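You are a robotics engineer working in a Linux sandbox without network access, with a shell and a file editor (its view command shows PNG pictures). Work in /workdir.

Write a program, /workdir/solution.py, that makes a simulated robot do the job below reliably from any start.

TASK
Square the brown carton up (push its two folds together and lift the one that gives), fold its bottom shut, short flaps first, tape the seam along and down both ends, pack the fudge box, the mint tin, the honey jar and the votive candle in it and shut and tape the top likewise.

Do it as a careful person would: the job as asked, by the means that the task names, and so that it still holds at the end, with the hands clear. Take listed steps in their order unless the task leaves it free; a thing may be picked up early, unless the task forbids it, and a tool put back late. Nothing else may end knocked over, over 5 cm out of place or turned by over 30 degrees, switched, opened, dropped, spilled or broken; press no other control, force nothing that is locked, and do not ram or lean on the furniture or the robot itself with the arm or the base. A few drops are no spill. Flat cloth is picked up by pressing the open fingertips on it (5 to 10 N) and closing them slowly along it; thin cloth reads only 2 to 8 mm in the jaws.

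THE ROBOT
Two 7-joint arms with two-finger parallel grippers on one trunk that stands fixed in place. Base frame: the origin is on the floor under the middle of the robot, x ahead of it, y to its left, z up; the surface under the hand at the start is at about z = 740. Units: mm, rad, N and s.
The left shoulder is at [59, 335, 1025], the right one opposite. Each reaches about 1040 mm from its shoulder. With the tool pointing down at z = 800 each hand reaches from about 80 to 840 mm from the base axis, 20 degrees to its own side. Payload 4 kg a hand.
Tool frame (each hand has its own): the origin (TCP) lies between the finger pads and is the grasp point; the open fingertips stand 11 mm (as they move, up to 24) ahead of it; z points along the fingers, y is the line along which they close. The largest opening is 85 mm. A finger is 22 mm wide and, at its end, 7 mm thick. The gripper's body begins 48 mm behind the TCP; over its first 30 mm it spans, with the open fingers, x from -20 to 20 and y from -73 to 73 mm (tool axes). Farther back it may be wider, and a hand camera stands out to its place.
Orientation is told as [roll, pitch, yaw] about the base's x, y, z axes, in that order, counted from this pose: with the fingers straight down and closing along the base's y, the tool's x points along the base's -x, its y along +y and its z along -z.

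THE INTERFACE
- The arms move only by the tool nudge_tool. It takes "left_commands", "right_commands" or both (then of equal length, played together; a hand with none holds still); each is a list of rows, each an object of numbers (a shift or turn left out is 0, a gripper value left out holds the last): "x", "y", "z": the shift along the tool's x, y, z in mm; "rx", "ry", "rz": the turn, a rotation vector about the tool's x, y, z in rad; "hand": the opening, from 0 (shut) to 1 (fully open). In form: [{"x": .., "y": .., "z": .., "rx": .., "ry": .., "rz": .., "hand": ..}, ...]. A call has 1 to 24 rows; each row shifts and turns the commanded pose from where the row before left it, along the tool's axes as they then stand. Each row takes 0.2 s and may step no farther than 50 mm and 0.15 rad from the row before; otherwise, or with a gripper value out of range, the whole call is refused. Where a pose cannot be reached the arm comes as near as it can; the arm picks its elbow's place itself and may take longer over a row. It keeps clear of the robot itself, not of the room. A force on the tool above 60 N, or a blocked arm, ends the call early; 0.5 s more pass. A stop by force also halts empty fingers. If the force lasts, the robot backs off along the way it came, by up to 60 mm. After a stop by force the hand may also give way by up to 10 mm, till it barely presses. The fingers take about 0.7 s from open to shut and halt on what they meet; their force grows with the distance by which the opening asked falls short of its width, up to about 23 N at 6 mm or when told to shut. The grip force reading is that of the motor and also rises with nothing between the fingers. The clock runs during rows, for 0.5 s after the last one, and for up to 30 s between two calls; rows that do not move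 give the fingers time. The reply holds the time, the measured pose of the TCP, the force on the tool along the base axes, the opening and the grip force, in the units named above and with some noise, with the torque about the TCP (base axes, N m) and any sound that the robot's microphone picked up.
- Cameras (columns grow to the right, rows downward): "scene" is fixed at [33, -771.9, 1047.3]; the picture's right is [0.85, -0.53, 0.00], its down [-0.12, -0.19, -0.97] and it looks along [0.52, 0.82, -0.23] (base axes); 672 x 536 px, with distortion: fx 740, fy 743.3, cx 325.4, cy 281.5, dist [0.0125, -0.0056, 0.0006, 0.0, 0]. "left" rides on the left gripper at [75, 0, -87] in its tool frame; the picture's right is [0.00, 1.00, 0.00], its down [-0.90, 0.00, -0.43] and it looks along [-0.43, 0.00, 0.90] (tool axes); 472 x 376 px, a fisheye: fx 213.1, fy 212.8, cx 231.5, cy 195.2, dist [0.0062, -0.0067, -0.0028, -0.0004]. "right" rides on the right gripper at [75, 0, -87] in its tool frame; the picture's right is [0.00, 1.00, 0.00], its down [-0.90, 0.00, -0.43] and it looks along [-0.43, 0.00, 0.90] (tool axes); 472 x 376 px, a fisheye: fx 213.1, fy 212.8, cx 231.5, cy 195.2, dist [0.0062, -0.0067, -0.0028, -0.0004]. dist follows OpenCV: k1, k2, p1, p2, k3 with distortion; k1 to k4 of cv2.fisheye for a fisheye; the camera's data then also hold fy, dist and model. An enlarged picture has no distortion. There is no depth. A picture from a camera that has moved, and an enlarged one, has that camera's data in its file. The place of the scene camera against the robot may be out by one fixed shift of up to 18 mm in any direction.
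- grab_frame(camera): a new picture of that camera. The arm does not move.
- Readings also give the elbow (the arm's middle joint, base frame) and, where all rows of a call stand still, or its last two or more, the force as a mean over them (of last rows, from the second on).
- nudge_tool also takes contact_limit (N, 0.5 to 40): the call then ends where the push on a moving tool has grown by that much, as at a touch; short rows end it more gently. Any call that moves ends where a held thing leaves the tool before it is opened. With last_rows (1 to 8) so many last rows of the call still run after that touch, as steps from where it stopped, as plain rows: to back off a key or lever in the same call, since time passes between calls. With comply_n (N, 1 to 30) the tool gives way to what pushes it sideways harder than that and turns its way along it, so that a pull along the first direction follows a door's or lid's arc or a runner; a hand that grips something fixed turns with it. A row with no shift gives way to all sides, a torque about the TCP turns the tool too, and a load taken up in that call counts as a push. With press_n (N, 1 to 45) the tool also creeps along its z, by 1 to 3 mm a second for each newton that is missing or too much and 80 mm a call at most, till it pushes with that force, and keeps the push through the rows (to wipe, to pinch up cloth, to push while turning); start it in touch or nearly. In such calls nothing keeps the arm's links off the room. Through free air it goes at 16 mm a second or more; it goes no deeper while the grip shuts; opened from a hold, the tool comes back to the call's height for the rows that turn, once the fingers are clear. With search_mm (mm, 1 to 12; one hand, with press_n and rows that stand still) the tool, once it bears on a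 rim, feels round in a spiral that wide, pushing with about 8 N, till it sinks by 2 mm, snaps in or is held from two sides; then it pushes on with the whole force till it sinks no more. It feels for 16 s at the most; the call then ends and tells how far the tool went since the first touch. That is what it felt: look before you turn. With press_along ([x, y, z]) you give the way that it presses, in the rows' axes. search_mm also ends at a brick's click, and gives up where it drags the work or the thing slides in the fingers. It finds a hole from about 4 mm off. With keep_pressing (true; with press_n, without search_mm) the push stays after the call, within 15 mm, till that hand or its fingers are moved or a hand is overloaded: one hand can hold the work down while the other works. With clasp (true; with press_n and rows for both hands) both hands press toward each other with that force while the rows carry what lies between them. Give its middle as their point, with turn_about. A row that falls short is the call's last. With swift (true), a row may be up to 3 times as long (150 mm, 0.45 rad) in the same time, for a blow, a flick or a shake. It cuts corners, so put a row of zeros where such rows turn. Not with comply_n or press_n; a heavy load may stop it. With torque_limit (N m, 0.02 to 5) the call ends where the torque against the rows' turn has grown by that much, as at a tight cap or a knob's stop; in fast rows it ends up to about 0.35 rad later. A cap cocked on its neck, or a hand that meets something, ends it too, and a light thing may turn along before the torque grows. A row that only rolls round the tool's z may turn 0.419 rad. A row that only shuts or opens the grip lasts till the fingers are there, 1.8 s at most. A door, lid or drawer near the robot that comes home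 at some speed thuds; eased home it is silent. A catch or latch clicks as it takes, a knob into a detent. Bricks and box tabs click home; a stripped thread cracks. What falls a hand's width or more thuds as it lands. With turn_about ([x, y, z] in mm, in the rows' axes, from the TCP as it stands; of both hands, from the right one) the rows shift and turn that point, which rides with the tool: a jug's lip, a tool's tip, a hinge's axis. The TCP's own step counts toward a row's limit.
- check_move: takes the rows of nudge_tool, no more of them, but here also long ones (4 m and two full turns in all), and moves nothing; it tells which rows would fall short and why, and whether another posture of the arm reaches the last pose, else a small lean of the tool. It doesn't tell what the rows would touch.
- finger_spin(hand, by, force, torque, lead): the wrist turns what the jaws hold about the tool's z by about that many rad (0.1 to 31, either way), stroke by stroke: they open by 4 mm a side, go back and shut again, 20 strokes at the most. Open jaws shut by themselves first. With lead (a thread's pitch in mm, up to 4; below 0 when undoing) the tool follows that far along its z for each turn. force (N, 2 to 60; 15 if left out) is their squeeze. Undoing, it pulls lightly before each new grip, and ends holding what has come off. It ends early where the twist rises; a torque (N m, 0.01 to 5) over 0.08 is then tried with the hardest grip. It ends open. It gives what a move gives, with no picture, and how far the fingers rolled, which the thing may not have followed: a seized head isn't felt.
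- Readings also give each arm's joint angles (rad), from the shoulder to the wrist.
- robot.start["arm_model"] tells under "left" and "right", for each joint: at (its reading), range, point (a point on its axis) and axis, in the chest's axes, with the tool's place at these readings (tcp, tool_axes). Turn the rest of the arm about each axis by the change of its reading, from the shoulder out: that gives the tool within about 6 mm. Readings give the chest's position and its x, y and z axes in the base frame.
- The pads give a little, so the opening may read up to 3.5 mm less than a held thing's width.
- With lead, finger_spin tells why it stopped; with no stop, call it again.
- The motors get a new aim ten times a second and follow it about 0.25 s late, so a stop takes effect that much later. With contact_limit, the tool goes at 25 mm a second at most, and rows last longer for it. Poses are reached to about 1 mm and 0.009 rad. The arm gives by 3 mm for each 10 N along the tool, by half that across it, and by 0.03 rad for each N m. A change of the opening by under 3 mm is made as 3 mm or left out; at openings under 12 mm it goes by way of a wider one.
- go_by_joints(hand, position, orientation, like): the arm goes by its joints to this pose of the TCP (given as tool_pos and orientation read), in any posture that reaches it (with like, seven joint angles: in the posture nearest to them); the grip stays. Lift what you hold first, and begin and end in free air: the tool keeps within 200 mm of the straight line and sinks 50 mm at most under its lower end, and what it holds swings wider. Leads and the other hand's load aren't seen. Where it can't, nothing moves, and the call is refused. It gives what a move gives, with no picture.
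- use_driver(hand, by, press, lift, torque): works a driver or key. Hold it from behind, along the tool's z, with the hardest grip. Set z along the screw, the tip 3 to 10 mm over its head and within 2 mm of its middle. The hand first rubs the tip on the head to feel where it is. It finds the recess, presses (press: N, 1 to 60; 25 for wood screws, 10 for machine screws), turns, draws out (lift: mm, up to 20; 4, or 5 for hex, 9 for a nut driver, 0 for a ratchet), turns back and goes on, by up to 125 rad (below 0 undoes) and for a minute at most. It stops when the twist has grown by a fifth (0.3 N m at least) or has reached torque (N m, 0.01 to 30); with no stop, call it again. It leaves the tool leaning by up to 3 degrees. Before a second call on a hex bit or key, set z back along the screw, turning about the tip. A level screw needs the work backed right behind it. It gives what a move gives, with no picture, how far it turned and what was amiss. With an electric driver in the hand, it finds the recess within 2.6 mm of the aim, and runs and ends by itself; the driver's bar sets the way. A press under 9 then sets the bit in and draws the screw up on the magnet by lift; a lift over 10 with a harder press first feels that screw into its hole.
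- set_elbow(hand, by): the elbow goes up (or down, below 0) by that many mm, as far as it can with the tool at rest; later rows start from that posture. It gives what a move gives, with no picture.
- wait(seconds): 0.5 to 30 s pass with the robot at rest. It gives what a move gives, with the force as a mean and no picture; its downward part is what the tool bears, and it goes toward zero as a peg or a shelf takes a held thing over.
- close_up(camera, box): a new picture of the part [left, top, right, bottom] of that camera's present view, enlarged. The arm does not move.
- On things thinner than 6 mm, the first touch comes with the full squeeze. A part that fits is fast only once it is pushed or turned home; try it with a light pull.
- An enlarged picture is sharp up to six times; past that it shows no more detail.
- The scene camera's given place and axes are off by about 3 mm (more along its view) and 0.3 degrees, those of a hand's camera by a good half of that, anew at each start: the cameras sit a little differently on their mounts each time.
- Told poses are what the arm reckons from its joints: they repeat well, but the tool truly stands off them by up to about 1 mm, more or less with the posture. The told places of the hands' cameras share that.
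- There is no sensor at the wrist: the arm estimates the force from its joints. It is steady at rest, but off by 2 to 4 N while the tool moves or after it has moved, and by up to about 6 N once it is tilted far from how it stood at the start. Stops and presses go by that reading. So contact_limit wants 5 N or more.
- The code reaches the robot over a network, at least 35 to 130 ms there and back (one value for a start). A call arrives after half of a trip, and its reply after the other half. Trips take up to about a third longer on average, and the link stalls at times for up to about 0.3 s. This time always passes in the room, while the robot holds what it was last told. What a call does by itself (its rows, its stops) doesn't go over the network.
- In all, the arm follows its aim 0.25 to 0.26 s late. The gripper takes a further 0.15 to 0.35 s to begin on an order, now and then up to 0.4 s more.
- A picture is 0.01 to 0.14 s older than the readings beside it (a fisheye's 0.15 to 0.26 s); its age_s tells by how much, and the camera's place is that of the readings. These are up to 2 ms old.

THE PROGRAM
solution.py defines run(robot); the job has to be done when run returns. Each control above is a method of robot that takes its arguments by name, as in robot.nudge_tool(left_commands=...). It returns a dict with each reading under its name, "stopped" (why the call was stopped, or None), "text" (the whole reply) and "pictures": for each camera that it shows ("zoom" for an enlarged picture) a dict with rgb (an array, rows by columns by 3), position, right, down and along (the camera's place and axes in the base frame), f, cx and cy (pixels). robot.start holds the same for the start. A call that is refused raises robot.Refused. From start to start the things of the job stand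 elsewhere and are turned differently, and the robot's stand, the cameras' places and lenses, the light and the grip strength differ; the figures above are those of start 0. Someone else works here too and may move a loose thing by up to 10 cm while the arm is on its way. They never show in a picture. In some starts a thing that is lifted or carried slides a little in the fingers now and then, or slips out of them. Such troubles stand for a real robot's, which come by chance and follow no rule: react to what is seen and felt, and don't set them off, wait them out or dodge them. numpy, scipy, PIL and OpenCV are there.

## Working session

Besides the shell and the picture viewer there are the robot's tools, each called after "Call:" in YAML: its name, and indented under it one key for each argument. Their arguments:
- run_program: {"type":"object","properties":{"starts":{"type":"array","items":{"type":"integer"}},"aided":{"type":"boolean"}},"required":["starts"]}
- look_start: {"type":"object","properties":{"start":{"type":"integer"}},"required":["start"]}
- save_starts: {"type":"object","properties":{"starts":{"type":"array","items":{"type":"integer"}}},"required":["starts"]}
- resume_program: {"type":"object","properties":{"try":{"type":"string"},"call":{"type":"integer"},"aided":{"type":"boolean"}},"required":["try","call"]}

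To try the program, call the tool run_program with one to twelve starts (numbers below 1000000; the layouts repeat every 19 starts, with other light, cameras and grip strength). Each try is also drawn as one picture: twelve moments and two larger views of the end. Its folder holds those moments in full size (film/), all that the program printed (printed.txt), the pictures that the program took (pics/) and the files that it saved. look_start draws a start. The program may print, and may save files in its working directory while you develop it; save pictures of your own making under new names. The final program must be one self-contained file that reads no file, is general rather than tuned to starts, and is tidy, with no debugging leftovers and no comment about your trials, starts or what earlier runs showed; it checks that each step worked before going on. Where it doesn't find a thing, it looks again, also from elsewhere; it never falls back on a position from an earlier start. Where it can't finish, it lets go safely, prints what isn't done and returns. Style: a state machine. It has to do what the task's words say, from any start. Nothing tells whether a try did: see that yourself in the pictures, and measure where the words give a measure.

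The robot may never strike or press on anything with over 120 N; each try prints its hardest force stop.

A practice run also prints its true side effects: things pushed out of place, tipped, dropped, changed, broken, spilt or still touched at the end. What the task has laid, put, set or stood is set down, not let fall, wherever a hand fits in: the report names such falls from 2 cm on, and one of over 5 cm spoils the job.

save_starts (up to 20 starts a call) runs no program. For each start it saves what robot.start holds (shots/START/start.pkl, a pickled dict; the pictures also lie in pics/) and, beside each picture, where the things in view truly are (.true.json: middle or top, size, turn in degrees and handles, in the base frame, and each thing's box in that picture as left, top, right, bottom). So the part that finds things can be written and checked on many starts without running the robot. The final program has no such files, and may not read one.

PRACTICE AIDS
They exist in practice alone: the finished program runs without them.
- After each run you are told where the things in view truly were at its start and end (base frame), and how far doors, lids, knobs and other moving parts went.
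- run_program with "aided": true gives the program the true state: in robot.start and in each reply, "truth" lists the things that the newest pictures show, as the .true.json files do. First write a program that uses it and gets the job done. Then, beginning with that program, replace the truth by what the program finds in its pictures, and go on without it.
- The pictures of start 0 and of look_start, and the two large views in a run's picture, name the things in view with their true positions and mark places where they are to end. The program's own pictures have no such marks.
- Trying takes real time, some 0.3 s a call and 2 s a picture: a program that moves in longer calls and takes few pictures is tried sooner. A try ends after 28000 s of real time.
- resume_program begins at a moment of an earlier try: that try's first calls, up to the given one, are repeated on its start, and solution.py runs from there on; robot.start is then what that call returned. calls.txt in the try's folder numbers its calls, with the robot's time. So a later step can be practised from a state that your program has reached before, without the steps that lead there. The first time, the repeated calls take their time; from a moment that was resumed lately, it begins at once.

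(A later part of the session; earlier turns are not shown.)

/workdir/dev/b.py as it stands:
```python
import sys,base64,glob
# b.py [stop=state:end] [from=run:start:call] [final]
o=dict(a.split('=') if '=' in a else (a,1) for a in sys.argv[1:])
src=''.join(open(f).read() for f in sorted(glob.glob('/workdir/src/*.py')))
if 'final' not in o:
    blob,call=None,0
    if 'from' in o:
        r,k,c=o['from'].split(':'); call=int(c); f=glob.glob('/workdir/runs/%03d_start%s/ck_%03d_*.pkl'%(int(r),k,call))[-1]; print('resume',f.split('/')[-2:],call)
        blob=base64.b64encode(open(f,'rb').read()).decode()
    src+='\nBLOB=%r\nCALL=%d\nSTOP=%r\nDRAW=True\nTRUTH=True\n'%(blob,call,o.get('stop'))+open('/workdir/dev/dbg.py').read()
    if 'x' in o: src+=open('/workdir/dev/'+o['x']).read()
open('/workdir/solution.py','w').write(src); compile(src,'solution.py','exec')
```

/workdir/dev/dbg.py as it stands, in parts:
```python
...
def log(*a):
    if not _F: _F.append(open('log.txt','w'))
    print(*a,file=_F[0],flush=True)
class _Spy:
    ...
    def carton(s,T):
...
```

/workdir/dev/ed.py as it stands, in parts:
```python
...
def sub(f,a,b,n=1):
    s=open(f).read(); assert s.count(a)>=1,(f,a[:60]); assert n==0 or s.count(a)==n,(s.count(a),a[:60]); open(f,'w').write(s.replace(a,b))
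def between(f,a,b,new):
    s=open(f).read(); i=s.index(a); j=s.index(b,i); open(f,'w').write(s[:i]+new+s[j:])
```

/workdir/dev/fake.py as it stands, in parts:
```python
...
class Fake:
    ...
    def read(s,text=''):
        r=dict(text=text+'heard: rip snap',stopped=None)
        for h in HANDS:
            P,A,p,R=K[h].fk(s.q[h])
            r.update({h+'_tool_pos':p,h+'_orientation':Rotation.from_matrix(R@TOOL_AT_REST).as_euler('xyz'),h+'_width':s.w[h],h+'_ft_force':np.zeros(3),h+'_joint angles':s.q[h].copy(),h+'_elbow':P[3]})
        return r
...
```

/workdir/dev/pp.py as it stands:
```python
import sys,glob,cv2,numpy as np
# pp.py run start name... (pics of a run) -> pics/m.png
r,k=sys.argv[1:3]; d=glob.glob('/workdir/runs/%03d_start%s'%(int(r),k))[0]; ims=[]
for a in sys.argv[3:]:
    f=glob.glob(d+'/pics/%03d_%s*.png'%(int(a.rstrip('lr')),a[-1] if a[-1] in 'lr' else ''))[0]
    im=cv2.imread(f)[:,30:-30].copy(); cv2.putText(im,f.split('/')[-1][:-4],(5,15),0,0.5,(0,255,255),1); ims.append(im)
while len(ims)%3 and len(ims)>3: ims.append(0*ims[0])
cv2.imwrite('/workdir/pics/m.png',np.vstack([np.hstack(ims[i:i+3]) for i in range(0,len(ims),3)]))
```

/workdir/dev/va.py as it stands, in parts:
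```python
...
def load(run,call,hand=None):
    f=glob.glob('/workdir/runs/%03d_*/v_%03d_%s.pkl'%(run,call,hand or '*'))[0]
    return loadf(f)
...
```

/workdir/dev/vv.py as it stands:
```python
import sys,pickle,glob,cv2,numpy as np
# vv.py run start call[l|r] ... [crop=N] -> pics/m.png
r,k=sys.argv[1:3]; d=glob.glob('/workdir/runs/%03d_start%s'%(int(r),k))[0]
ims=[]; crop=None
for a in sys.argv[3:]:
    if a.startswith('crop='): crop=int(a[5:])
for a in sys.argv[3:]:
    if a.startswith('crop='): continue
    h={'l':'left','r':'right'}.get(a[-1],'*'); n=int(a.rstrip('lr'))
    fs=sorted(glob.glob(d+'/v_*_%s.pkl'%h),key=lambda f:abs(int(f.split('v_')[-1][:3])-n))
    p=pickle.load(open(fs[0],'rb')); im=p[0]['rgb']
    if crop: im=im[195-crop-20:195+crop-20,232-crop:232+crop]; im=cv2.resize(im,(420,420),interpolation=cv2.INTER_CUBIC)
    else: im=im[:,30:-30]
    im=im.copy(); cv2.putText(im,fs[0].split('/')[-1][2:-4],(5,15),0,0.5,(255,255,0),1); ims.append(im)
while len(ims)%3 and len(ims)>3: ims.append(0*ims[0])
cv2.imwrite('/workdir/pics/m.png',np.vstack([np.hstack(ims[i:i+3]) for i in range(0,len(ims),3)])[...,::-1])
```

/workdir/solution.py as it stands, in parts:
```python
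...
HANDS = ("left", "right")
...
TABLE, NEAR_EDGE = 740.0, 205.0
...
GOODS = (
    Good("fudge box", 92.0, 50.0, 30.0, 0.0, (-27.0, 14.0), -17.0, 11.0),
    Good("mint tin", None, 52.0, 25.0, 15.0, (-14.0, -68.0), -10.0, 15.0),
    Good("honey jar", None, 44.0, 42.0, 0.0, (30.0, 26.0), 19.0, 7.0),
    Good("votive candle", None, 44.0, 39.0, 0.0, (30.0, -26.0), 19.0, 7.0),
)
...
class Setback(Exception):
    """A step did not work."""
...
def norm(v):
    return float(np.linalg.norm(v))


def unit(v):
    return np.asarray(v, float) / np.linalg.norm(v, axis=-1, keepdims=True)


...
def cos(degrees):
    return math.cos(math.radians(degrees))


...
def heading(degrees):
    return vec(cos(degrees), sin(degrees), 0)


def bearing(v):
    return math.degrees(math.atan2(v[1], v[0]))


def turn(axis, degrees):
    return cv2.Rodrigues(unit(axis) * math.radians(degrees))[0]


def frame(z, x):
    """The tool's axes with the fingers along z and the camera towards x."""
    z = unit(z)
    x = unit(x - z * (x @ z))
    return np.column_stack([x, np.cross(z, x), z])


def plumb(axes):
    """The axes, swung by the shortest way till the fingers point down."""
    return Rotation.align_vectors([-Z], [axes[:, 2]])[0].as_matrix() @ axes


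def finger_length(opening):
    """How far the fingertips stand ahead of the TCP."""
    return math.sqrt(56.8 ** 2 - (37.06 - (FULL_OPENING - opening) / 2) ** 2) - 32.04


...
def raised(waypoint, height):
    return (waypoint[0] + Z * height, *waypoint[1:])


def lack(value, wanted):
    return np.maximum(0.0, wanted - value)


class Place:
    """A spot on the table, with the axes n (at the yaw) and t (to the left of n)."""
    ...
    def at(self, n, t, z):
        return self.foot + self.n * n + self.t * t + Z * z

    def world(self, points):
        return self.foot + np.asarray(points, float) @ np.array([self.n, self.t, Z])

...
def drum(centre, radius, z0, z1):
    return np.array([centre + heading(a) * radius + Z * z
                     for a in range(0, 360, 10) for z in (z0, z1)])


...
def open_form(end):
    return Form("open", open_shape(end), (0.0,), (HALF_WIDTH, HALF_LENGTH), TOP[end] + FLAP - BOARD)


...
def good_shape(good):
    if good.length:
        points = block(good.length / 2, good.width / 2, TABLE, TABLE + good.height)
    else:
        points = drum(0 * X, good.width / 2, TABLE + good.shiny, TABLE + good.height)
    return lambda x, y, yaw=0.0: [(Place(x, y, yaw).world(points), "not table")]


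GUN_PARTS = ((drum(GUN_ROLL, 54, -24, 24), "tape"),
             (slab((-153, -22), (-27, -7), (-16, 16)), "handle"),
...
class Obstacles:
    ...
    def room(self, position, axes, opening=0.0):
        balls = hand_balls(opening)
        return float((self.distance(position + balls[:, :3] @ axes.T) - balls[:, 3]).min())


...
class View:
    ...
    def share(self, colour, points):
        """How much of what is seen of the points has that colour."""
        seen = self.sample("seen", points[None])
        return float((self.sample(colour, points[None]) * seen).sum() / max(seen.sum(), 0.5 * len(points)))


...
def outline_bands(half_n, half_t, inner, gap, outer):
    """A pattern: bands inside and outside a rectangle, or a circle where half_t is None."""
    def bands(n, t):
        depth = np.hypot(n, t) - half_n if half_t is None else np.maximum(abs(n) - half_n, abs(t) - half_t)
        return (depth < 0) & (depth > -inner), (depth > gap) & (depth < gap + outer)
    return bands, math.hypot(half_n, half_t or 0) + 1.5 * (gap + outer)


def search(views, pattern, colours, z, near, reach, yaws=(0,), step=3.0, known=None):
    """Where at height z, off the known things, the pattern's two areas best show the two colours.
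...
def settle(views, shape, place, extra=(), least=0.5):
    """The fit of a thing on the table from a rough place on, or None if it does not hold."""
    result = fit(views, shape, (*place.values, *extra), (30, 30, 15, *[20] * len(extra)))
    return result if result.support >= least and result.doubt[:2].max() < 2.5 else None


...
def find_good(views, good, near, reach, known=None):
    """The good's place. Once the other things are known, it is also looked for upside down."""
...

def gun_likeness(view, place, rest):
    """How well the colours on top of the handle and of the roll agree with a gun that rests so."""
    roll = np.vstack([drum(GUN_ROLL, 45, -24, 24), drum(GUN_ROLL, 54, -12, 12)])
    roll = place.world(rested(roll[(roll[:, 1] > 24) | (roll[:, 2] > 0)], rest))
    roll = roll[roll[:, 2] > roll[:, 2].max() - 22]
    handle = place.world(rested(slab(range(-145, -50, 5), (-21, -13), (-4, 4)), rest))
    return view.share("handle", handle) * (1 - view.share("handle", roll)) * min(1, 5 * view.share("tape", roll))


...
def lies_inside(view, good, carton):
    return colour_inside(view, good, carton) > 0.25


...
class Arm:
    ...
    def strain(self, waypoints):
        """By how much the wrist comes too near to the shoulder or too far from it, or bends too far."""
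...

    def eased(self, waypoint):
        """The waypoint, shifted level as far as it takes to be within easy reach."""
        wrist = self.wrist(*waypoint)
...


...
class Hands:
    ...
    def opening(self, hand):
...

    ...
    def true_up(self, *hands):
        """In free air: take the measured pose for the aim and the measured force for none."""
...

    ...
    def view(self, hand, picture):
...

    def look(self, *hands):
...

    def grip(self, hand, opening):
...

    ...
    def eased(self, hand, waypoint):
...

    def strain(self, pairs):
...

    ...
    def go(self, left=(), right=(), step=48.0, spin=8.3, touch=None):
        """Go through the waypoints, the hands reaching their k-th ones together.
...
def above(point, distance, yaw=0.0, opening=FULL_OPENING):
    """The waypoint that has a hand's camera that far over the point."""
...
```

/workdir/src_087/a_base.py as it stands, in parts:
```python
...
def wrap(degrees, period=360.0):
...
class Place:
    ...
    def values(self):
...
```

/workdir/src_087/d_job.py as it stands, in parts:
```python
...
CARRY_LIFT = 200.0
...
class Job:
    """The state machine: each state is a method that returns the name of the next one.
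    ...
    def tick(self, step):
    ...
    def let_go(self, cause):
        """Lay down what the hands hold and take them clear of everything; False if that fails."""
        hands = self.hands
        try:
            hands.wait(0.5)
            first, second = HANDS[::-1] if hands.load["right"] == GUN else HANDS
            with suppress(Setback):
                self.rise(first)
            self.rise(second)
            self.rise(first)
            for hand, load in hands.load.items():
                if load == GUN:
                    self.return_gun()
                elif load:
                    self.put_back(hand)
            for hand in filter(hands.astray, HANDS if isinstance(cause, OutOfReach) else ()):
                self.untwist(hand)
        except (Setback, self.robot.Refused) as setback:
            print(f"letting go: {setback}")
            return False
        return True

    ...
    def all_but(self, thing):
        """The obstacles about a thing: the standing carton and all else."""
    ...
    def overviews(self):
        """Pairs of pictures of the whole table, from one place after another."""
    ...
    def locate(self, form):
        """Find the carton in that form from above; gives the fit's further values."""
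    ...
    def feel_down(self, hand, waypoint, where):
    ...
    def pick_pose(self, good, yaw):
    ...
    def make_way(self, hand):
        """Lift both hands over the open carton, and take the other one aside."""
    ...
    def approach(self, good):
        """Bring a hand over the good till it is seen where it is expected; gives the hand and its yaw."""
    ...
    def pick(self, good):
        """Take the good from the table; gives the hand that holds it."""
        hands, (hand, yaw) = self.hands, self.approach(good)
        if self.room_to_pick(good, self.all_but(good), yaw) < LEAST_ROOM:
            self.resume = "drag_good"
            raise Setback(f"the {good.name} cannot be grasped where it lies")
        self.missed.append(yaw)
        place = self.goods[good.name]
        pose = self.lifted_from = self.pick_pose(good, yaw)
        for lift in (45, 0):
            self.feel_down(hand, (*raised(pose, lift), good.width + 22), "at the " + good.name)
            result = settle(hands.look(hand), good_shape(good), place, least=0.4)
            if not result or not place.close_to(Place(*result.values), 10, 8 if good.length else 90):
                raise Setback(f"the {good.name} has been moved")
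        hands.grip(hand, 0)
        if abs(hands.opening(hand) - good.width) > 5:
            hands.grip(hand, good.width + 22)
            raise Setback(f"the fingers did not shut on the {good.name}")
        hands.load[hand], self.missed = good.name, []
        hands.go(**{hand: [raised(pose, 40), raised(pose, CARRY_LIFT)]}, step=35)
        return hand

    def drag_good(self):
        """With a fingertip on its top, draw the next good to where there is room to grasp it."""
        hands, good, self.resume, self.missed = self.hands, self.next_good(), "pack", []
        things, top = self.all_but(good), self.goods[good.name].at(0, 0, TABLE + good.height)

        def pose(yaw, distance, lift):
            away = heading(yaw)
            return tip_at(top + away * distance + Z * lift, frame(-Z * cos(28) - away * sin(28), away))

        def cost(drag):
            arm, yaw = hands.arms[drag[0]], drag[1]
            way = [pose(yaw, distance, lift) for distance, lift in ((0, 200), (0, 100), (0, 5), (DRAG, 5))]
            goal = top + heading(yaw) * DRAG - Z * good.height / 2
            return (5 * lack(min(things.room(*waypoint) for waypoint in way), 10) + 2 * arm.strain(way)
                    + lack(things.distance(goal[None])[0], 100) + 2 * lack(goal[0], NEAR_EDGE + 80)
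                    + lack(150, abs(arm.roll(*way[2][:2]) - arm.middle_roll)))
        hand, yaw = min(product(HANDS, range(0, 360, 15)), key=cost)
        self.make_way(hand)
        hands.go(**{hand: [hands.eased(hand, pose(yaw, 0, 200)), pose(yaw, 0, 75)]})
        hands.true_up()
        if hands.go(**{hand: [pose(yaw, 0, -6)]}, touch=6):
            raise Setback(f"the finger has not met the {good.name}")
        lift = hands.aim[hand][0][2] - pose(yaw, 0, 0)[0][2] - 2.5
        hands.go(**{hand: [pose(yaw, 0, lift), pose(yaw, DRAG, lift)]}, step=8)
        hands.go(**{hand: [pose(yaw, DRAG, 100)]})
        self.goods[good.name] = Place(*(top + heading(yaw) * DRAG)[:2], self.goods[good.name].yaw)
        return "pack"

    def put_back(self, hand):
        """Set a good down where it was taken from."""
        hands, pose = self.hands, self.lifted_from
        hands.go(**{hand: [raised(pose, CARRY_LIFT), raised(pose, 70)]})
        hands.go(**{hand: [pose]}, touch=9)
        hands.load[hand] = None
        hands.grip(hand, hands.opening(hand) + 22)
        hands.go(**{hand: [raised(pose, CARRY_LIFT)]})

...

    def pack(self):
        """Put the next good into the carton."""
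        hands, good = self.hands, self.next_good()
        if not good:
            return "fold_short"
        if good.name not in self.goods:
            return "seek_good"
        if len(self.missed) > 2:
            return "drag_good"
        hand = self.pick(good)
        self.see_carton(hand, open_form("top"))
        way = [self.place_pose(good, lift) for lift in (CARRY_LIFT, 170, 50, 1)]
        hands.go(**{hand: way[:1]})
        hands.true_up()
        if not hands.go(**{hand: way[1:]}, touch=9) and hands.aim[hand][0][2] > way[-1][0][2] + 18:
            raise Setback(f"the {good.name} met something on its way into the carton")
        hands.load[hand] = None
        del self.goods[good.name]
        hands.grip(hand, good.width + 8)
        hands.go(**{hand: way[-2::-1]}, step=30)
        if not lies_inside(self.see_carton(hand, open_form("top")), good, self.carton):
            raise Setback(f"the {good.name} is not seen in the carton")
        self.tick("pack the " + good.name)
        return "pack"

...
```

```bash
cd /workdir; ls runs/090_start189/pics | grep png | tr '\n' ' ' | cut -c1-1200; echo; sed -n 205,262p runs/090_start189/calls.txt | awk '{printf "%s %s %s; ",$1,$2,$4}'
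```

```text
000_left.png 000_right.png 000_scene.png 004_left.png 005_right.png 009_left.png 010_right.png 013_left.png 014_right.png 028_right.png 032_left.png 033_right.png 042_right.png 053_left.png 054_right.png 063_right.png 066_left.png 067_right.png 077_right.png 081_left.png 082_right.png 091_right.png 095_right.png 100_right.png 103_right.png 117_left.png 121_left.png 166_right.png 168_right.png 172_left.png 173_right.png 176_right.png 189_left.png 190_right.png 201_right.png 207_left.png 210_left.png 213_left.png 220_left.png 229_left.png 234_right.png 238_right.png 241_right.png 247_right.png 256_right.png 261_left.png 264_left.png 268_left.png 281_left.png 289_left.png 290_right.png 293_left.png 294_right.png 297_left.png 298_right.png 301_left.png 302_right.png 305_left.png 306_right.png 309_right.png 311_right.png 319_left.png 320_right.png 323_left.png 324_right.png 327_left.png 328_right.png 331_left.png 332_right.png 335_left.png 336_right.png 340_right.png 342_right.png 349_left.png 350_right.png 353_left.png 354_right.png 357_left.png 358_right.png 361_left.png 362_right.png 365_left.png 366_right.png 370_right.png 372_right.png 379_left.png 380_right.png 383_left.png 384_ri

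205 374.5 nudge_tool; 206 375.5 wait; 207 377.5 nudge_tool; 208 380.4 nudge_tool; 209 381.5 wait; 210 381.5 grab_frame; 211 384.3 nudge_tool; 212 392.9 nudge_tool; 213 394.2 nudge_tool; 214 395.3 wait; 215 397.4 nudge_tool; 216 400.1 nudge_tool; 217 401.1 wait; 218 401.2 grab_frame; 219 402.8 nudge_tool; 220 405.0 nudge_tool; 221 408.3 nudge_tool; 222 409.4 wait; 223 409.4 grab_frame; 224 412.2 nudge_tool; 225 413.2 wait; 226 413.3 grab_frame; 227 415.7 nudge_tool; 228 416.7 wait; 229 416.8 grab_frame; 230 418.7 nudge_tool; 231 419.7 wait; 232 421.7 nudge_tool; 233 422.8 wait; 234 423.8 wait; 235 424.7 nudge_tool; 236 425.7 nudge_tool; 237 426.6 nudge_tool; 238 427.4 nudge_tool; 239 428.2 nudge_tool; 240 429.5 nudge_tool; 241 430.6 wait; 242 430.6 grab_frame; 243 431.7 wait; 244 433.3 nudge_tool; 245 434.2 nudge_tool; 246 435.2 nudge_tool; 247 437.9 nudge_tool; 248 438.9 wait; 249 439.0 grab_frame; 250 439.1 grab_frame; 251 440.5 nudge_tool; 252 441.6 wait; 253 441.6 grab_frame; 254 441.7 grab_frame; 255 444.4 nudge_tool; 256 445.4 wait; 257 445.4 grab_frame; 258 445.5 grab_frame; 259 449.2 nudge_tool; 260 450.2 wait; 261 450.3 grab_frame; 262 450.3 grab_frame; 
```

```bash
cd /workdir/dev; python3 pp.py 90 189 264l 268l 281l 289l 293l 297l; for p in 281_left 289_left 293_left 297_left; do cut -c1-45 ../runs/090_start189/pics/$p.json; echo; done; cat va.py | head -40
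```

```text
{"position": [563.2, 39.5, 972.8], "right": [

{"position": [465.1, 161.1, 1211.4], "right":

{"position": [375.2, 102.0, 1210.7], "right":

{"position": [525.4, 220.9, 1210.9], "right":

# offline helpers: load saved views
import sys,pickle,glob
exec(open('/workdir/src/a_base.py').read()+open('/workdir/src/b_vision.py').read())
from PIL import Image
np.set_printoptions(precision=2,suppress=True,linewidth=200)
def load(run,call,hand=None):
    f=glob.glob('/workdir/runs/%03d_*/v_%03d_%s.pkl'%(run,call,hand or '*'))[0]
    return loadf(f)
def loadf(f):
    pic,tab,p,R,o,both,T=pickle.load(open(f,'rb')); v=View(pic,tab,p,R,o); v.both,v.T,v.pose,v.opening=both,T,(p,R),o
    return v
def draw(view,parts=(),scale=2,pts=()):
    im=(view.picture['rgb']*(0.5+0.5*view.layers['seen'][...,None])).astype(np.uint8); im=cv2.resize(im,None,fx=scale,fy=scale,interpolation=cv2.INTER_CUBIC)
    for ps in parts:
        for (P,_),(a,b,s,n) in zip(ps,silhouette(view,ps)):
            for u,v in view.project(P[a]*(1-s)+P[b]*s): cv2.circle(im,(int((u+.5)*scale),int((v+.5)*scale)),0,(255,0,255),1)
    for P in pts:
        for u,v in view.project(P): cv2.circle(im,(int((u+.5)*scale),int((v+.5)*scale)),0,(0,255,255),1)
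    return im
def save(ims,cols,name='/workdir/pics/m.png'):
    ims=list(ims); ims+=[ims[0]*0]*(-len(ims)%cols)
    Image.fromarray(np.vstack([np.hstack(ims[i:i+cols]) for i in range(0,len(ims),cols)])).save(name)
import json
TOOLCAM=np.array([[0,1,0],[-0.9026,0,-0.4305],[-0.4305,0,0.9026]])
def loadp(run,start,n,hand,opening=85,ref='first',loaded=False):
    d=glob.glob('/workdir/runs/%03d_start%s'%(run,start))[0]
    p=json.load(open(d+'/pics/%03d_%s.json'%(n,hand))); p['rgb']=np.array(Image.open(d+'/pics/%03d_%s.png'%(n,hand)).convert('RGB'))
    R=np.column_stack([p['right'],p['down'],p['along']])@TOOLCAM; pos=np.array(p['position'])-R@vec(75,0,-87)
    if isinstance(ref,str): ref=loadp(run,start,0,hand,85,None).reference
    v=View(p,ref,pos,R,opening,loaded); v.pose=(pos,R); return v
```

View /workdir/pics/m.png

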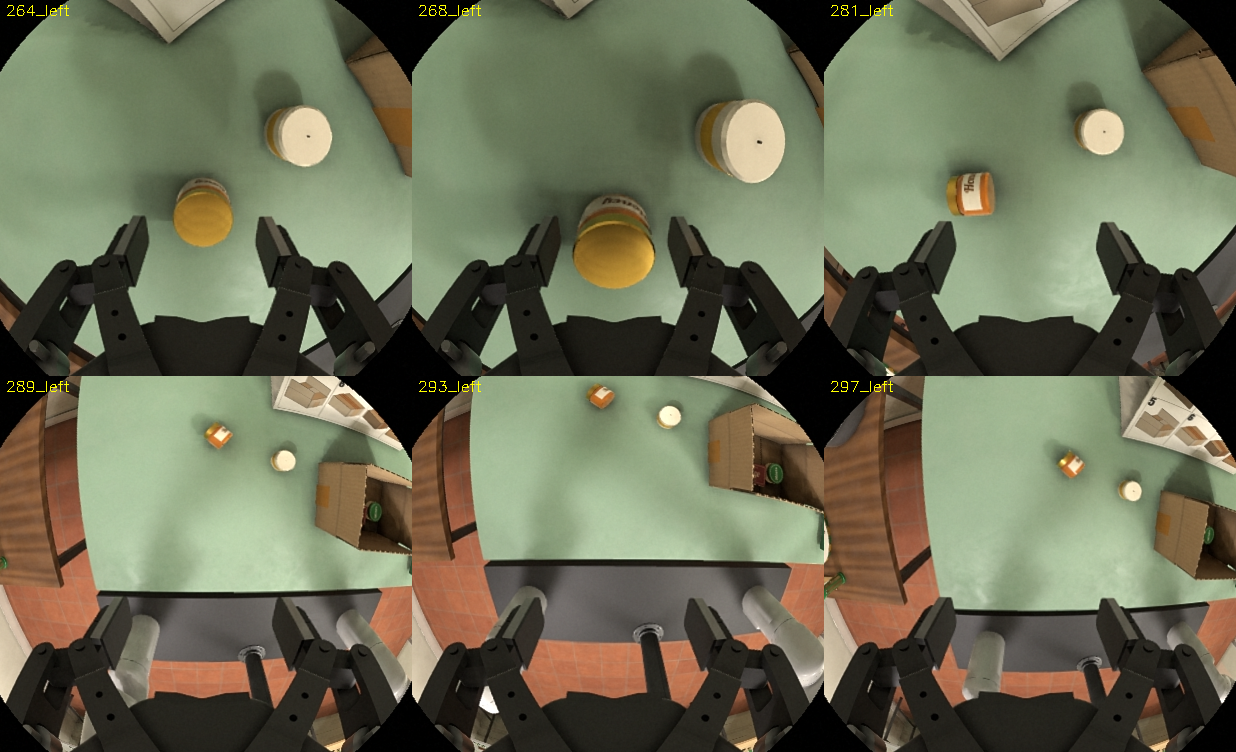

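```bash
cd /workdir; cp -r src src_090; cp solution.py dev/final_090.py; sed -n 80,125p dev/dbg.py; cat > dev/e91.py <<'E'
from ed import *
sub(A,'''GUN_PARTS = (''','''def laid(points, good):
    """Points about a round good's middle, in the frame of the place where it lies with its top towards n."""
    return points @ turn(Y, 90).T + Z * (TABLE + good.width / 2)


def lying_shape(good):
    points = laid(drum(0 * X, good.width / 2, -good.height / 2, good.height / 2), good)
    return lambda x, y, yaw: [(Place(x, y, yaw).world(points), "not table")]


GUN_PARTS = (''')
sub(B,'''def gun_likeness(''','''def find_stray(views, good, near, reach, known):
    """The rough place of a thing of a round good's size and of any colour, off the known things."""
    score, place, _ = search(views, outline_bands(good.height / 2, None, 60, 20, 12), ("not table", "table"),
                             TABLE + good.width / 2, near.foot, reach, known=known)
    return place if score > 0.5 else None


def top_share(views, good, place):
    """How much a lying good's face towards n has the colour of its top; a half if no view is on that face."""
    face = place.world(laid(np.vstack([drum(0 * X, radius, good.height / 2, good.height / 2)
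                                       for radius in (6, 12, 18)]), good))
    shares = [view.share(good.name, face) for view in views if unit(view.eye - face.mean(axis=0)) @ place.n > 0.2]
    return np.mean(shares) if shares else 0.5


def find_fallen(views, good, near):
    """The place of a round good that lies with its top towards n, or that stands on its top."""
    result = settle(views, good_shape(good), near)
    best, found = (result.support / 3, Place(*result.values)) if result else (0.0, None)
    for yaw in range(0, 360, 45):
        result = settle(views, lying_shape(good), Place(near.x, near.y, yaw))
        score = result.support * top_share(views, good, Place(*result.values)) if result else 0.0
        if score > best:
            best, found = score, Place(*result.values)
    return found


def gun_likeness(''')
sub(D,'''                elif load:
                    self.put_back(hand)''','''                elif load:
                    self.set_down(hand, self.lifted_from)''')
sub(D,'''        place = self.goods[good.name]
        pose = self.lifted_from = self.pick_pose(good, yaw)
''','''        place, pose = self.goods[good.name], self.pick_pose(good, yaw)
''')
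between(D,'''        hands.grip(hand, 0)
        if abs(hands.opening(hand) - good.width) > 5:''','''    def drag_good(''','''        self.lift_good(hand, good, pose)
        return hand

    def lift_good(self, hand, good, pose):
        hands = self.hands
        hands.grip(hand, 0)
        if abs(hands.opening(hand) - good.width) > 5:
            hands.grip(hand, good.width + 22)
            raise Setback(f"the fingers did not shut on the {good.name}")
        hands.load[hand], self.lifted_from, self.missed = good.name, pose, []
        hands.go(**{hand: [raised(pose, 40), raised(pose, CARRY_LIFT)]}, step=35)

''')
between(D,'''    def put_back(''','''    def pack(''','''    def set_down(self, hand, pose):
        """Set the good in the hand down on the table."""
        hands = self.hands
        hands.go(**{hand: [raised(pose, CARRY_LIFT), raised(pose, 70)]})
        hands.true_up(hand)
        hands.go(**{hand: [pose]}, touch=9)
        hands.load[hand] = None
        hands.grip(hand, hands.opening(hand) + 22)
        hands.go(**{hand: [raised(pose, CARRY_LIFT)]})

    def next_good(self):
        return next((good for good in GOODS if "pack the " + good.name not in self.done), None)

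    def seek_good(self):
        """Look for the next good all over the table, then in the carton, and then as one that has fallen over."""
        good, near, views = self.next_good(), Place(470, self.carton.y + 150), []
        for fresh in self.overviews():
            views += fresh
            for other in GOODS[GOODS.index(good):]:
                place = find_good(fresh, other, near, 500, self.all_but(other))
                self.goods.update({other.name: place} if place else {})
            if good.name in self.goods:
                return "pack"
        self.locate(open_form("top"))
        if lies_inside(self.hands.look("right")[0], good, self.carton):
            self.tick("pack the " + good.name)
            return "pack"
        place = None if good.length else find_stray(views, good, near, 500, self.all_but(good))
        if not place:
            raise Setback(f"the {good.name} is not found")
        self.goods[good.name] = place
        return "right_good"

    def look_round(self, place, things):
        """Pictures of a place from four sides, from as low as there is room."""
        hands, hand, point = self.hands, "left" if place.y > self.carton.y else "right", place.at(0, 0, TABLE)
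        yaws = bearing(point - hands.arms[hand].shoulder) + np.arange(-135, 136, 45)
        rings = [[hands.eased(hand, above(point + 130 * heading(yaw), distance, yaw)) for yaw in yaws]
                 for distance in (200, 260, 320, 380)]
        ring = next((ring for ring in rings if min(things.room(*pose) for pose in ring) > 20), rings[-1])
        self.make_way(hand)
        hands.go(**{hand: rings[-1][:1]})
        views = []
        for way in (ring[:1], ring[1:3], ring[3:5], ring[5:]):
            hands.go(**{hand: way})
            views += hands.look(hand)
        hands.go(**{hand: rings[-1][-1:]})
        return views

    def plan_righting(self, good, start, things):
        """The hand and its moves (from, to) that give a fallen good a quarter turn, elsewhere if need be."""
        back = finger_length(good.width) - (good.height / 2 - 11) / cos(45)

        def moves(facing, spot):
            def pose(place, lean, height):
                axes = turn(place.t, lean) @ frame(-Z, facing * place.n)
                return place.at(0, 0, TABLE + height / 2) - back * axes[:, 2], axes
            carry = [(pose(start, 0, good.width), pose(spot, 0, good.width))] if spot is not start else []
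            return carry + [(pose(spot, 45, good.width), pose(spot, -45, good.height))]

        def cost(plan):
            arm, poses = self.hands.arms[plan[0]], [pose for move in moves(*plan[1:]) for pose in move]
            way = [raised(pose, lift) for pose in poses for lift in (0, CARRY_LIFT / 2, CARRY_LIFT)]
            roll = max(abs(arm.roll(position, plumb(axes)) - arm.middle_roll) for position, axes in poses)
            return (2 * arm.strain(way) + 2 * lack(min(things.room(*pose, good.width + 22) for pose in way), 12)
                    + lack(things.distance(plan[2].at(0, 0, TABLE + 40)[None])[0], 65) / 2
                    + lack(120, roll) / 3 + 3 * len(poses) + norm(plan[2].foot - start.foot) / 100)
        spots = [Place(*values) for values in product((370, 450, 530), (60, 180, 300), range(0, 360, 45))]
        hand, facing, spot = min(product(HANDS, (1, -1), [start, *spots]), key=cost)
        return hand, moves(facing, spot), spot

    def right_good(self):
        """Stand up the round good that has fallen over; one that is upside down first comes to lie on its side."""
        hands, good, self.resume = self.hands, self.next_good(), "seek_good"
        things, rough = self.all_but(good), self.goods.pop(good.name)
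        start = find_fallen(self.look_round(rough, things), good, rough)
        if not start:
            raise Setback(f"the fallen {good.name} is not seen from nearby")
        hand, moves, spot = self.plan_righting(good, start, things)
        self.make_way(hand)
        for pose, goal in moves:
            hands.go(**{hand: [hands.eased(hand, (pose[0] + Z * 280, plumb(pose[1]), good.width + 22)),
                               raised(pose, CARRY_LIFT), raised(pose, 70)]})
            self.feel_down(hand, pose, "at the fallen " + good.name)
            self.lift_good(hand, good, pose)
            self.set_down(hand, goal)
        self.goods[good.name] = spot
        return "pack"

''')
E
cd dev; cat ed.py; python3 e91.py; grep -n "def drag_good\|def pack" ../src/d_job.py; ls ../runs/088_start155/ck_* ../runs/088_start160/ck_* | grep pack
```

```text
                nxt,first[0]=first[0],None; return nxt
            enc=lambda v:('P',v.values) if isinstance(v,Place) else tuple(v) if isinstance(v,Hold) else {k:enc(x) for k,x in v.items()} if isinstance(v,dict) else v
            d=enc({k:v for k,v in job.__dict__.items() if k not in('robot','hands') and not callable(v)}); d['_state']=state; d['_hands']=dict(table=job.hands.table,load=job.hands.load)
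            pickle.dump(d,open('ck_%03d_%s.pkl'%(spy.n,state),'wb'))
            log('STATE',state,job.end,'call',spy.n,'carton',np.array(job.carton.values),'station',job.station and np.array(job.station.values))
            if STOP==state+':'+job.end: return None
            try: return step()
            except Exception as e: log('SETBACK',repr(e)); raise
        setattr(job,state,st)
    for name in 'survey reassess square_up stand_up fold_short fold_long tape seek_gun spot_gun topple_gun flip_gun stand_back check_tape turn_over check_open pack seek_good drag_good finish'.split(): wrap_state(name)
    job.run()

_ts=taped_share
def taped_share(*a):
    r=_ts(*a); log('   taped %.2f'%r); return r

_ci=colour_inside
def colour_inside(*a):
    r=_ci(*a); log('   inside %.2f'%r); return r
_legs=Hands.legs
def _lg(self,hand,way):
    L=_legs(self,hand,way)
    for l in L:
        if abs(l.twist)>181: log('   LONG',hand,'%.0f'%l.twist)
    return L
Hands.legs=_lg
_ut=Hands.go_by_joints
def _u(self,hand,*a): log('   UNTWIST',hand,self.reading[hand+'_joint angles']); _ut(self,hand,*a)
Hands.go_by_joints=_u

_rp=Job.pick
def _pick(self,good):
    h,y=self.choose_grasp(good); log('   ROOM',good.name,h,'%.0f %.1f'%(y,self.room_to_pick(good,self.all_but(good),y)),np.array(self.goods[good.name].values)); return _rp(self,good)
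Job.pick=_pick
import re
A,B,C,D=('/workdir/src/%s.py'%n for n in('a_base','b_vision','c_motion','d_job'))
def sub(f,a,b,n=1):
    s=open(f).read(); assert s.count(a)>=1,(f,a[:60]); assert n==0 or s.count(a)==n,(s.count(a),a[:60]); open(f,'w').write(s.replace(a,b))
def between(f,a,b,new):
    s=open(f).read(); i=s.index(a); j=s.index(b,i); open(f,'w').write(s[:i]+new+s[j:])
867:    def drag_good(self):
921:    def pack(self):
../runs/088_start155/ck_171_pack.pkl
../runs/088_start155/ck_196_pack.pkl
../runs/088_start155/ck_221_pack.pkl
../runs/088_start155/ck_246_pack.pkl
../runs/088_start155/ck_271_pack.pkl
../runs/088_start160/ck_176_pack.pkl
../runs/088_start160/ck_201_pack.pkl
../runs/088_start160/ck_226_pack.pkl
../runs/088_start160/ck_251_pack.pkl
../runs/088_start160/ck_276_pack.pklTraceback (most recent call last):
  File "/workdir/dev/e91.py", line 2, in <module>
    sub(A,'''GUN_PARTS = (''','''def laid(points, good):
    ~~~^^^^^^^^^^^^^^^^^^^^^^^^^^^^^^^^^^^^^^^^^^^^^^^^^
        """Points about a round good's middle, in the frame of the place where it lies with its top towards n."""
        ^^^^^^^^^^^^^^^^^^^^^^^^^^^^^^^^^^^^^^^^^^^^^^^^^^^^^^^^^^^^^^^^^^^^^^^^^^^^^^^^^^^^^^^^^^^^^^^^^^^^^^^^^
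    ...<7 lines>...
    
    
    GUN_PARTS = (''')
    ^^^^^^^^^^^^^^^^^
  File "/workdir/dev/ed.py", line 4, in sub
    s=open(f).read(); assert s.count(a)>=1,(f,a[:60]); assert n==0 or s.count(a)==n,(s.count(a),a[:60]); open(f,'w').write(s.replace(a,b))
                                                              ^^^^^^^^^^^^^^^^^^^^^
AssertionError: (2, 'GUN_PARTS = (')
```

```bash
cd /workdir/dev; python3 - <<'E'
s=open('e91.py').read()
s=s.replace("sub(A,'''GUN_PARTS = (''',","sub(A,'''GUN_PARTS = ((drum''',").replace("GUN_PARTS = (''')","GUN_PARTS = ((drum''')")
open('e91.py','w').write(s)
E
python3 e91.py && sed -i 's/seek_good drag_good/seek_good right_good drag_good/' dbg.py
cat > xtip.py <<'E'

# ---- practice only: tip the round goods over before they are packed
_pack=Job.pack; _tipped=set()
def _tp(self):
    good=self.next_good(); H=self.hands
    if good and not good.length and good.name not in _tipped and good.name in self.goods:
        _tipped.add(good.name); rng=np.random.default_rng(int(self.goods[good.name].x*1000))
        self.approach(good); p=self.goods[good.name]; things=self.all_but(good)
        for yaw in rng.permutation(np.arange(0,360,30)):
            hand,moves,spot=self.plan_righting(good,Place(p.x,p.y,yaw),things)
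            if len(moves)==1: break
        else:
            log('   TIP impossible',good.name); return _pack(self)
        mode=rng.choice(['side','turned','turned','upside'] if good.height>30 else ['side','turned']); goal,pose=moves[0]; seq=[(pose,goal)]
        if mode=='upside': seq*=2
        a=0
        if mode=='turned':
            R0=plumb(goal[1]); c=p.at(0,0,TABLE+good.width/2+max(4,finger_length(good.width)-good.width/2+4)); a=float(rng.choice([-90,90,135,-135,180,45,-45]))
            R1=turn(Z,a)@R0
            if abs(H.arms[hand].roll(c,R1)-H.arms[hand].middle_roll)>150: R0,R1=turn(Z,180)@R0,turn(Z,180)@R1
            if min(things.room(c+Z*z,R,66) for R in(R0,R1) for z in(0,60,120))>6 and abs(H.arms[hand].roll(c,R0)-H.arms[hand].middle_roll)<160: seq.append(((c,R0),(c,R1)))
            else: a=0
        log('   TIP',good.name,mode,hand,np.array(p.values[:2]),'top towards %.0f'%wrap(yaw+a))
        self.make_way(hand)
        for pose,goal in seq:
            H.go(**{hand:[H.eased(hand,(pose[0]+Z*280,plumb(pose[1]),good.width+22)),raised(pose,CARRY_LIFT),raised(pose,70)]})
            self.feel_down(hand,pose,'tip'); self.lift_good(hand,good,pose); self.set_down(hand,goal)
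        log('   TIPPED')
    return _pack(self)
Job.pack=_tp
_ff=find_fallen
def find_fallen(*a):
    r=_ff(*a); log('   FALLEN',a[1].name,r and np.array(r.values)); return r
_fs=find_stray
def find_stray(*a):
    r=_fs(*a); log('   STRAY',a[1].name,r and np.array(r.values)); return r
_tsh=top_share
def top_share(*a):
    r=_tsh(*a); log('   top %.2f'%r); return r
_pr=Job.plan_righting
def _pr2(self,*a):
    r=_pr(self,*a); log('   PLAN',r[0],len(r[1]),np.array(r[2].values)); return r
Job.plan_righting=_pr2
E
cd ..; python3 dev/b.py from=88:155:196 stop=fold_short:top x=xtip.py
```

```text
resume ['088_start155', 'ck_196_pack.pkl'] 196
```

Call:
resume_program:
  try: "088_start155"
  call: 196

```text
start 155: the program ran to its end; ended at 774 s after 243 calls; force stops 0; side effects: none; picture: runs/091_start155/film.png
truly, at the start (base frame, mm): brown carton middle [392.0, -99.0, 742.0], turned -86.0 degrees; fudge box middle [490.0, 198.0, 755.0], turned 110.0 degrees; brown carton inside top [348.0, -103.0, 818.0], turned -86.0 degrees; mint tin middle [384.0, 156.0, 752.0], turned -149.0 degrees; honey jar middle [376.0, 245.0, 761.0], turned 41.0 degrees; votive candle middle [620.0, 64.0, 759.0], turned -145.0 degrees; brown carton back top flap middle [492.0, -242.0, 751.0], turned to 0.0 degrees (shut 90.0, open 0.0); brown carton back wall middle [403.0, -249.0, 751.0], turned to 178.0 degrees (shut 90.0, open 0.0); brown carton back bottom flap middle [315.0, -256.0, 751.0], turned to 0.0 degrees (shut 90.0, open 0.0); brown carton front top flap middle [481.0, -93.0, 742.0], turned to 0.0 degrees (shut 90.0, open 0.0); brown carton left top flap middle [474.0, -58.0, 748.0], turned to 0.0 degrees (shut 90.0, open 0.0); brown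 carton left wall middle [389.0, -64.0, 748.0], turned to 2.0 degrees (shut 90.0, open 0.0); brown carton front bottom flap middle [303.0, -106.0, 742.0], turned to 0.0 degrees (shut 90.0, open 0.0); green tape gun middle [556.0, -506.0, 769.0], turned 3.0 degrees; brown carton left bottom flap middle [305.0, -71.0, 748.0], turned to 0.0 degrees (shut 90.0, open 0.0); leaflet middle [817.0, -114.0, 873.0], turned -91.0 degrees
truly, at the end (base frame, mm): brown carton middle [526.0, -197.0, 792.0], turned -92.0 degrees; fudge box middle [416.0, -183.0, 761.0], turned 90.0 degrees; brown carton inside top [450.0, -195.0, 748.0], turned -92.0 degrees; mint tin middle [436.0, -268.0, 760.0], turned -12.0 degrees; honey jar middle [495.0, -171.0, 767.0], turned -52.0 degrees; votive candle middle [490.0, -219.0, 765.0], turned 10.0 degrees; brown carton back top flap middle [374.0, -199.0, 881.0], turned to 1.2 degrees (shut 90.0, open 0.0); brown carton left top flap middle [452.0, -86.0, 877.0], turned to 0.0 degrees (shut 90.0, open 0.0); brown carton front top flap middle [527.0, -197.0, 881.0], turned to -1.0 degrees (shut 90.0, open 0.0); brown carton right top flap middle [447.0, -310.0, 877.0], turned to 0.0 degrees (shut 90.0, open 0.0); brown carton back wall middle [373.0, -199.0, 792.0], turned to 92.6 degrees (shut 90.0, open 0.0); brown carton left wall middle [452.0, -86.0, 792.0], turned to 87.4 degrees (shut 90.0, open 0.0); brown carton right wall middle [447.0, -310.0, 792.0], turned to 87.4 degrees (shut 90.0, open 0.0); brown carton back bottom flap middle [411.0, -200.0, 742.0], turned to 90.1 degrees (shut 90.0, open 0.0); brown carton left bottom flap middle [453.0, -125.0, 746.0], turned to 89.9 degrees (shut 90.0, open 0.0); brown carton right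 bottom flap middle [446.0, -272.0, 746.0], turned to 89.9 degrees (shut 90.0, open 0.0)
truly, parts that move: brown carton back top flap turns from 90 (shut) to 0 (open) degrees: 0 at the start, 0 to 1.5 on the way, 1.2 at the end; brown carton back wall turns from 90 (shut) to 0 (open) degrees: 178 at the start, 45 to 178 on the way, 92.6 at the end; brown carton back bottom flap turns from 90 (shut) to 0 (open) degrees: 0 at the start, 0 to 90.4 on the way, 90.1 at the end; brown carton front top flap turns from 90 (shut) to 0 (open) degrees: 0 at the start, -1 to 1.5 on the way, -1 at the end; brown carton left top flap turns from 90 (shut) to 0 (open) degrees: 0 at the start, 0 to 0 on the way, 0 at the end; brown carton left wall turns from 90 (shut) to 0 (open) degrees: 2 at the start, 2 to 135 on the way, 87.4 at the end; brown carton front bottom flap turns from 90 (shut) to 0 (open) degrees: 0 at the start, 0 to 90.4 on the way, 90.2 at the end; brown carton left bottom flap turns from 90 (shut) to 0 (open) degrees: 0 at the start, 0 to 151.6 on the way, 89.9 at the end
pack (top): the honey jar is not where it was
pack (top): the honey jar is not where it was
pack (top): the honey jar is not where it was
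Not done: fold the top shut, tape the top
```

```bash
cd /workdir; grep -v "^ #\|ROOM\|inside" runs/091_start155/log.txt | cut -c1-110 | awk '/fit (good|open)_shape/ {n++; if(prev==1) next; prev=1; print; next} {prev=0; print}' | head -120; ls runs/091_start155/v_* | xargs -n1 basename | tr '\n' ' ' | sed 's/.pkl//g; s/v_//g'
```

```text
STATE pack top call 196 carton [ 445.3 -197.3   -0.2] station [ 440. -200.    0.]
   fit good_shape [389.  155.1   1.7] s0.77 d [ 0.7  0.6 12. ]
   PLAN left 2 [450. 180.  45.]
   PLAN left 2 [450. 180.  45.]
   PLAN left 2 [450. 180.  45.]
   PLAN left 2 [450. 180.  45.]
   PLAN left 2 [450. 180.  45.]
   PLAN left 2 [450. 180.  45.]
   PLAN left 2 [450. 180.  45.]
   PLAN left 2 [450. 180.  45.]
   PLAN left 2 [450. 180.  45.]
   PLAN left 2 [450. 180.  45.]
   PLAN left 2 [450. 180.  45.]
   PLAN left 2 [450. 180.  45.]
   TIP impossible mint tin
   fit good_shape [389.1 155.3  -1.9] s0.79 d [ 0.7  0.6 11.6]
    TXT stopped in row 6 (left hand): the force on the tool changed by as much as was asked; the commanded pos
   fit open_shape [ 445.3 -197.4   -0.2    2.1] s0.96 d [0.2 0.3 0.2 0.4]
STATE pack top call 226 carton [ 445.3 -197.4   -0.2] station [ 440. -200.    0.]
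   fit good_shape [379.4 245.2  -4.3] s1.00 d [ 0.4  0.3 11. ]
   PLAN left 2 [370. 300.  90.]
   PLAN left 1 [379.4 245.2  90. ]
   TIP honey jar turned left [379.4 245.2] top towards -180
   TIPPED
SETBACK Setback('the honey jar is not where it was')
STATE pack top call 263 carton [ 445.3 -197.4   -0.2] station [ 440. -200.    0.]
STATE seek_good top call 263 carton [ 445.3 -197.4   -0.2] station [ 440. -200.    0.]
   fit good_shape [624.4  65.9  -1.5] s0.99 d [ 0.4  0.4 11. ]
STATE pack top call 283 carton [ 445.3 -197.4   -0.2] station [ 440. -200.    0.]
SETBACK Setback('the honey jar is not where it was')
STATE pack top call 292 carton [ 445.3 -197.4   -0.2] station [ 440. -200.    0.]
STATE seek_good top call 292 carton [ 445.3 -197.4   -0.2] station [ 440. -200.    0.]
   fit good_shape [624.2  66.2   0.1] s1.00 d [ 0.4  0.4 10.7]
STATE pack top call 312 carton [ 445.3 -197.4   -0.2] station [ 440. -200.    0.]
SETBACK Setback('the honey jar is not where it was')
STATE pack top call 321 carton [ 445.3 -197.4   -0.2] station [ 440. -200.    0.]
STATE seek_good top call 321 carton [ 445.3 -197.4   -0.2] station [ 440. -200.    0.]
   fit good_shape [624.   66.1   3.2] s1.00 d [ 0.4  0.4 10.3]
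   STRAY honey jar [377.  249.6   0. ]
STATE right_good top call 346 carton [ 443.2 -199.4   -0.6] station [ 440. -200.    0.]
   fit good_shape [382.4 245.2 -12.1] s0.48 d [ 0.3  0.4 10.2]
   fit lying_shape [381.7 245.4  -2. ] s0.96 d [0.3 0.2 1. ]
   top 0.02
   fit lying_shape [381.6 245.4   5.4] s0.85 d [0.3 0.3 1.1]
   top 0.06
   fit lying_shape [380.9 245.5  84.8] s0.43 d [0.4 0.3 1.3]
   fit lying_shape [381.6 245.5 174. ] s0.88 d [0.3 0.3 1.1]
   top 0.35
   fit lying_shape [381.7 245.4 178. ] s0.96 d [0.3 0.2 1. ]
   top 0.35
   fit lying_shape [381.6 245.4 185.4] s0.85 d [0.3 0.3 1.1]
   top 0.49
   fit lying_shape [380.9 245.5 264.8] s0.43 d [0.4 0.3 1.3]
   fit lying_shape [381.6 245.5 354. ] s0.88 d [0.3 0.3 1.1]
   top 0.02
   FALLEN honey jar [381.6 245.4 185.4]
   PLAN left 2 [370. 300.  90.]
STATE pack top call 384 carton [ 443.2 -199.4   -0.6] station [ 440. -200.    0.]
   fit good_shape [373.9 302.   -5.6] s1.00 d [ 0.4  0.3 10.9]
STATE pack top call 409 carton [ 449.1 -196.6   -1.4] station [ 440. -200.    0.]
   fit good_shape [622.7  62.6   0.1] s0.97 d [ 0.4  0.5 11.3]
   PLAN left 2 [530. 180.  45.]
   PLAN left 2 [530. 180.  45.]
   PLAN left 2 [530. 180.  45.]
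   PLAN left 2 [530. 180.  45.]
   PLAN left 2 [530. 180.  45.]
   PLAN left 2 [530. 180.  45.]
   PLAN left 2 [530. 180.  45.]
   PLAN left 2 [530. 180.  45.]
   PLAN left 2 [530. 180.  45.]
   PLAN left 2 [530. 180.  45.]
   PLAN left 2 [530. 180.  45.]
   PLAN left 2 [530. 180.  45.]
   TIP impossible votive candle
   fit good_shape [622.4  62.5   4.7] s0.93 d [ 0.4  0.5 10.7]
STATE pack top call 439 carton [ 455.  -196.7   -1.2] station [ 440. -200.    0.]
STATE fold_short top call 439 carton [ 455.  -196.7   -1.2] station [ 440. -200.    0.]
201_left 206_left 209_left 212_left 218_left 226_left 231_left 259_left 267_left 267_right 271_left 271_right 275_left 275_right 279_left 279_right 283_left 283_right 288_left 296_left 296_right 300_left 300_right 304_left 304_right 308_left 308_right 312_left 312_right 317_left 325_left 325_right 329_left 329_right 333_left 333_right 337_left 337_right 341_left 341_right 344_right 346_right 352_left 355_left 358_left 361_left 389_left 392_left 395_left 401_left 409_left 414_left 419_left 422_left 425_left 431_left 439_left 
```

```bash
cd /workdir; grep "fit good\|ROOM\|STATE seek" runs/091_start155/log.txt | cut -c1-90 | sed -n 8,32p; cd dev; python3 vv.py 91 155 283l 283r 352l 355l 358l 361l
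```

```text
STATE seek_good top call 263 carton [ 445.3 -197.4   -0.2] station [ 440. -200.    0.]
   fit good_shape [624.4  65.9  -1.5] s0.99 d [ 0.4  0.4 11. ]
   fit good_shape [386.4 246.7   4.7] s0.76 d [ 0.5  0.9 13.4]
   fit good_shape [624.4  65.9   0.4] s0.97 d [ 0.4  0.5 10.3]
   fit good_shape [ 529.7 -395.6    1. ] s0.00 d [30. 30. 15.]
   fit good_shape [385.7 248.1   4. ] s0.81 d [ 0.5  0.8 12. ]
   fit good_shape [623.4  72.7  -2.6] s0.90 d [ 0.8  1.7 13.3]
   fit good_shape [ 744.2 -301.4   -5.2] s0.56 d [ 1.6  1.3 14.2]
   ROOM honey jar left 270 48.7 [623.4  72.7  -2.6]
STATE seek_good top call 292 carton [ 445.3 -197.4   -0.2] station [ 440. -200.    0.]
   fit good_shape [624.2  66.2   0.1] s1.00 d [ 0.4  0.4 10.7]
   fit good_shape [386.1 246.2  -8.4] s0.81 d [ 0.4  0.9 12.5]
   fit good_shape [623.9  66.    2.5] s0.99 d [ 0.4  0.5 10.5]
   fit good_shape [ 510.9 -364.3    1.8] s0.12 d [ 2.9  1.9 14.5]
   fit good_shape [385.2 248.1   1.5] s0.79 d [ 0.5  0.9 12.2]
   fit good_shape [623.8  72.7  -1.9] s0.93 d [ 0.7  1.7 13.2]
   fit good_shape [ 744.4 -300.6    1.7] s0.52 d [ 1.6  1.4 13.9]
   ROOM honey jar left 30 48.7 [623.8  72.7  -1.9]
STATE seek_good top call 321 carton [ 445.3 -197.4   -0.2] station [ 440. -200.    0.]
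   fit good_shape [624.   66.1   3.2] s1.00 d [ 0.4  0.4 10.3]
   fit good_shape [386.6 246.4   2.8] s0.65 d [ 0.5  0.9 13.3]
   fit good_shape [624.2  66.1  -1.8] s0.94 d [ 0.4  0.5 10. ]
   fit good_shape [ 535.1 -403.9   -0.3] s0.00 d [30. 30. 15.]
   fit good_shape [385.7 248.2  -0.7] s0.74 d [ 0.5  1.  12.3]
   fit good_shape [ 613.7 -457.1   -2.5] s0.22 d [ 1.5  2.2 14.3]
```

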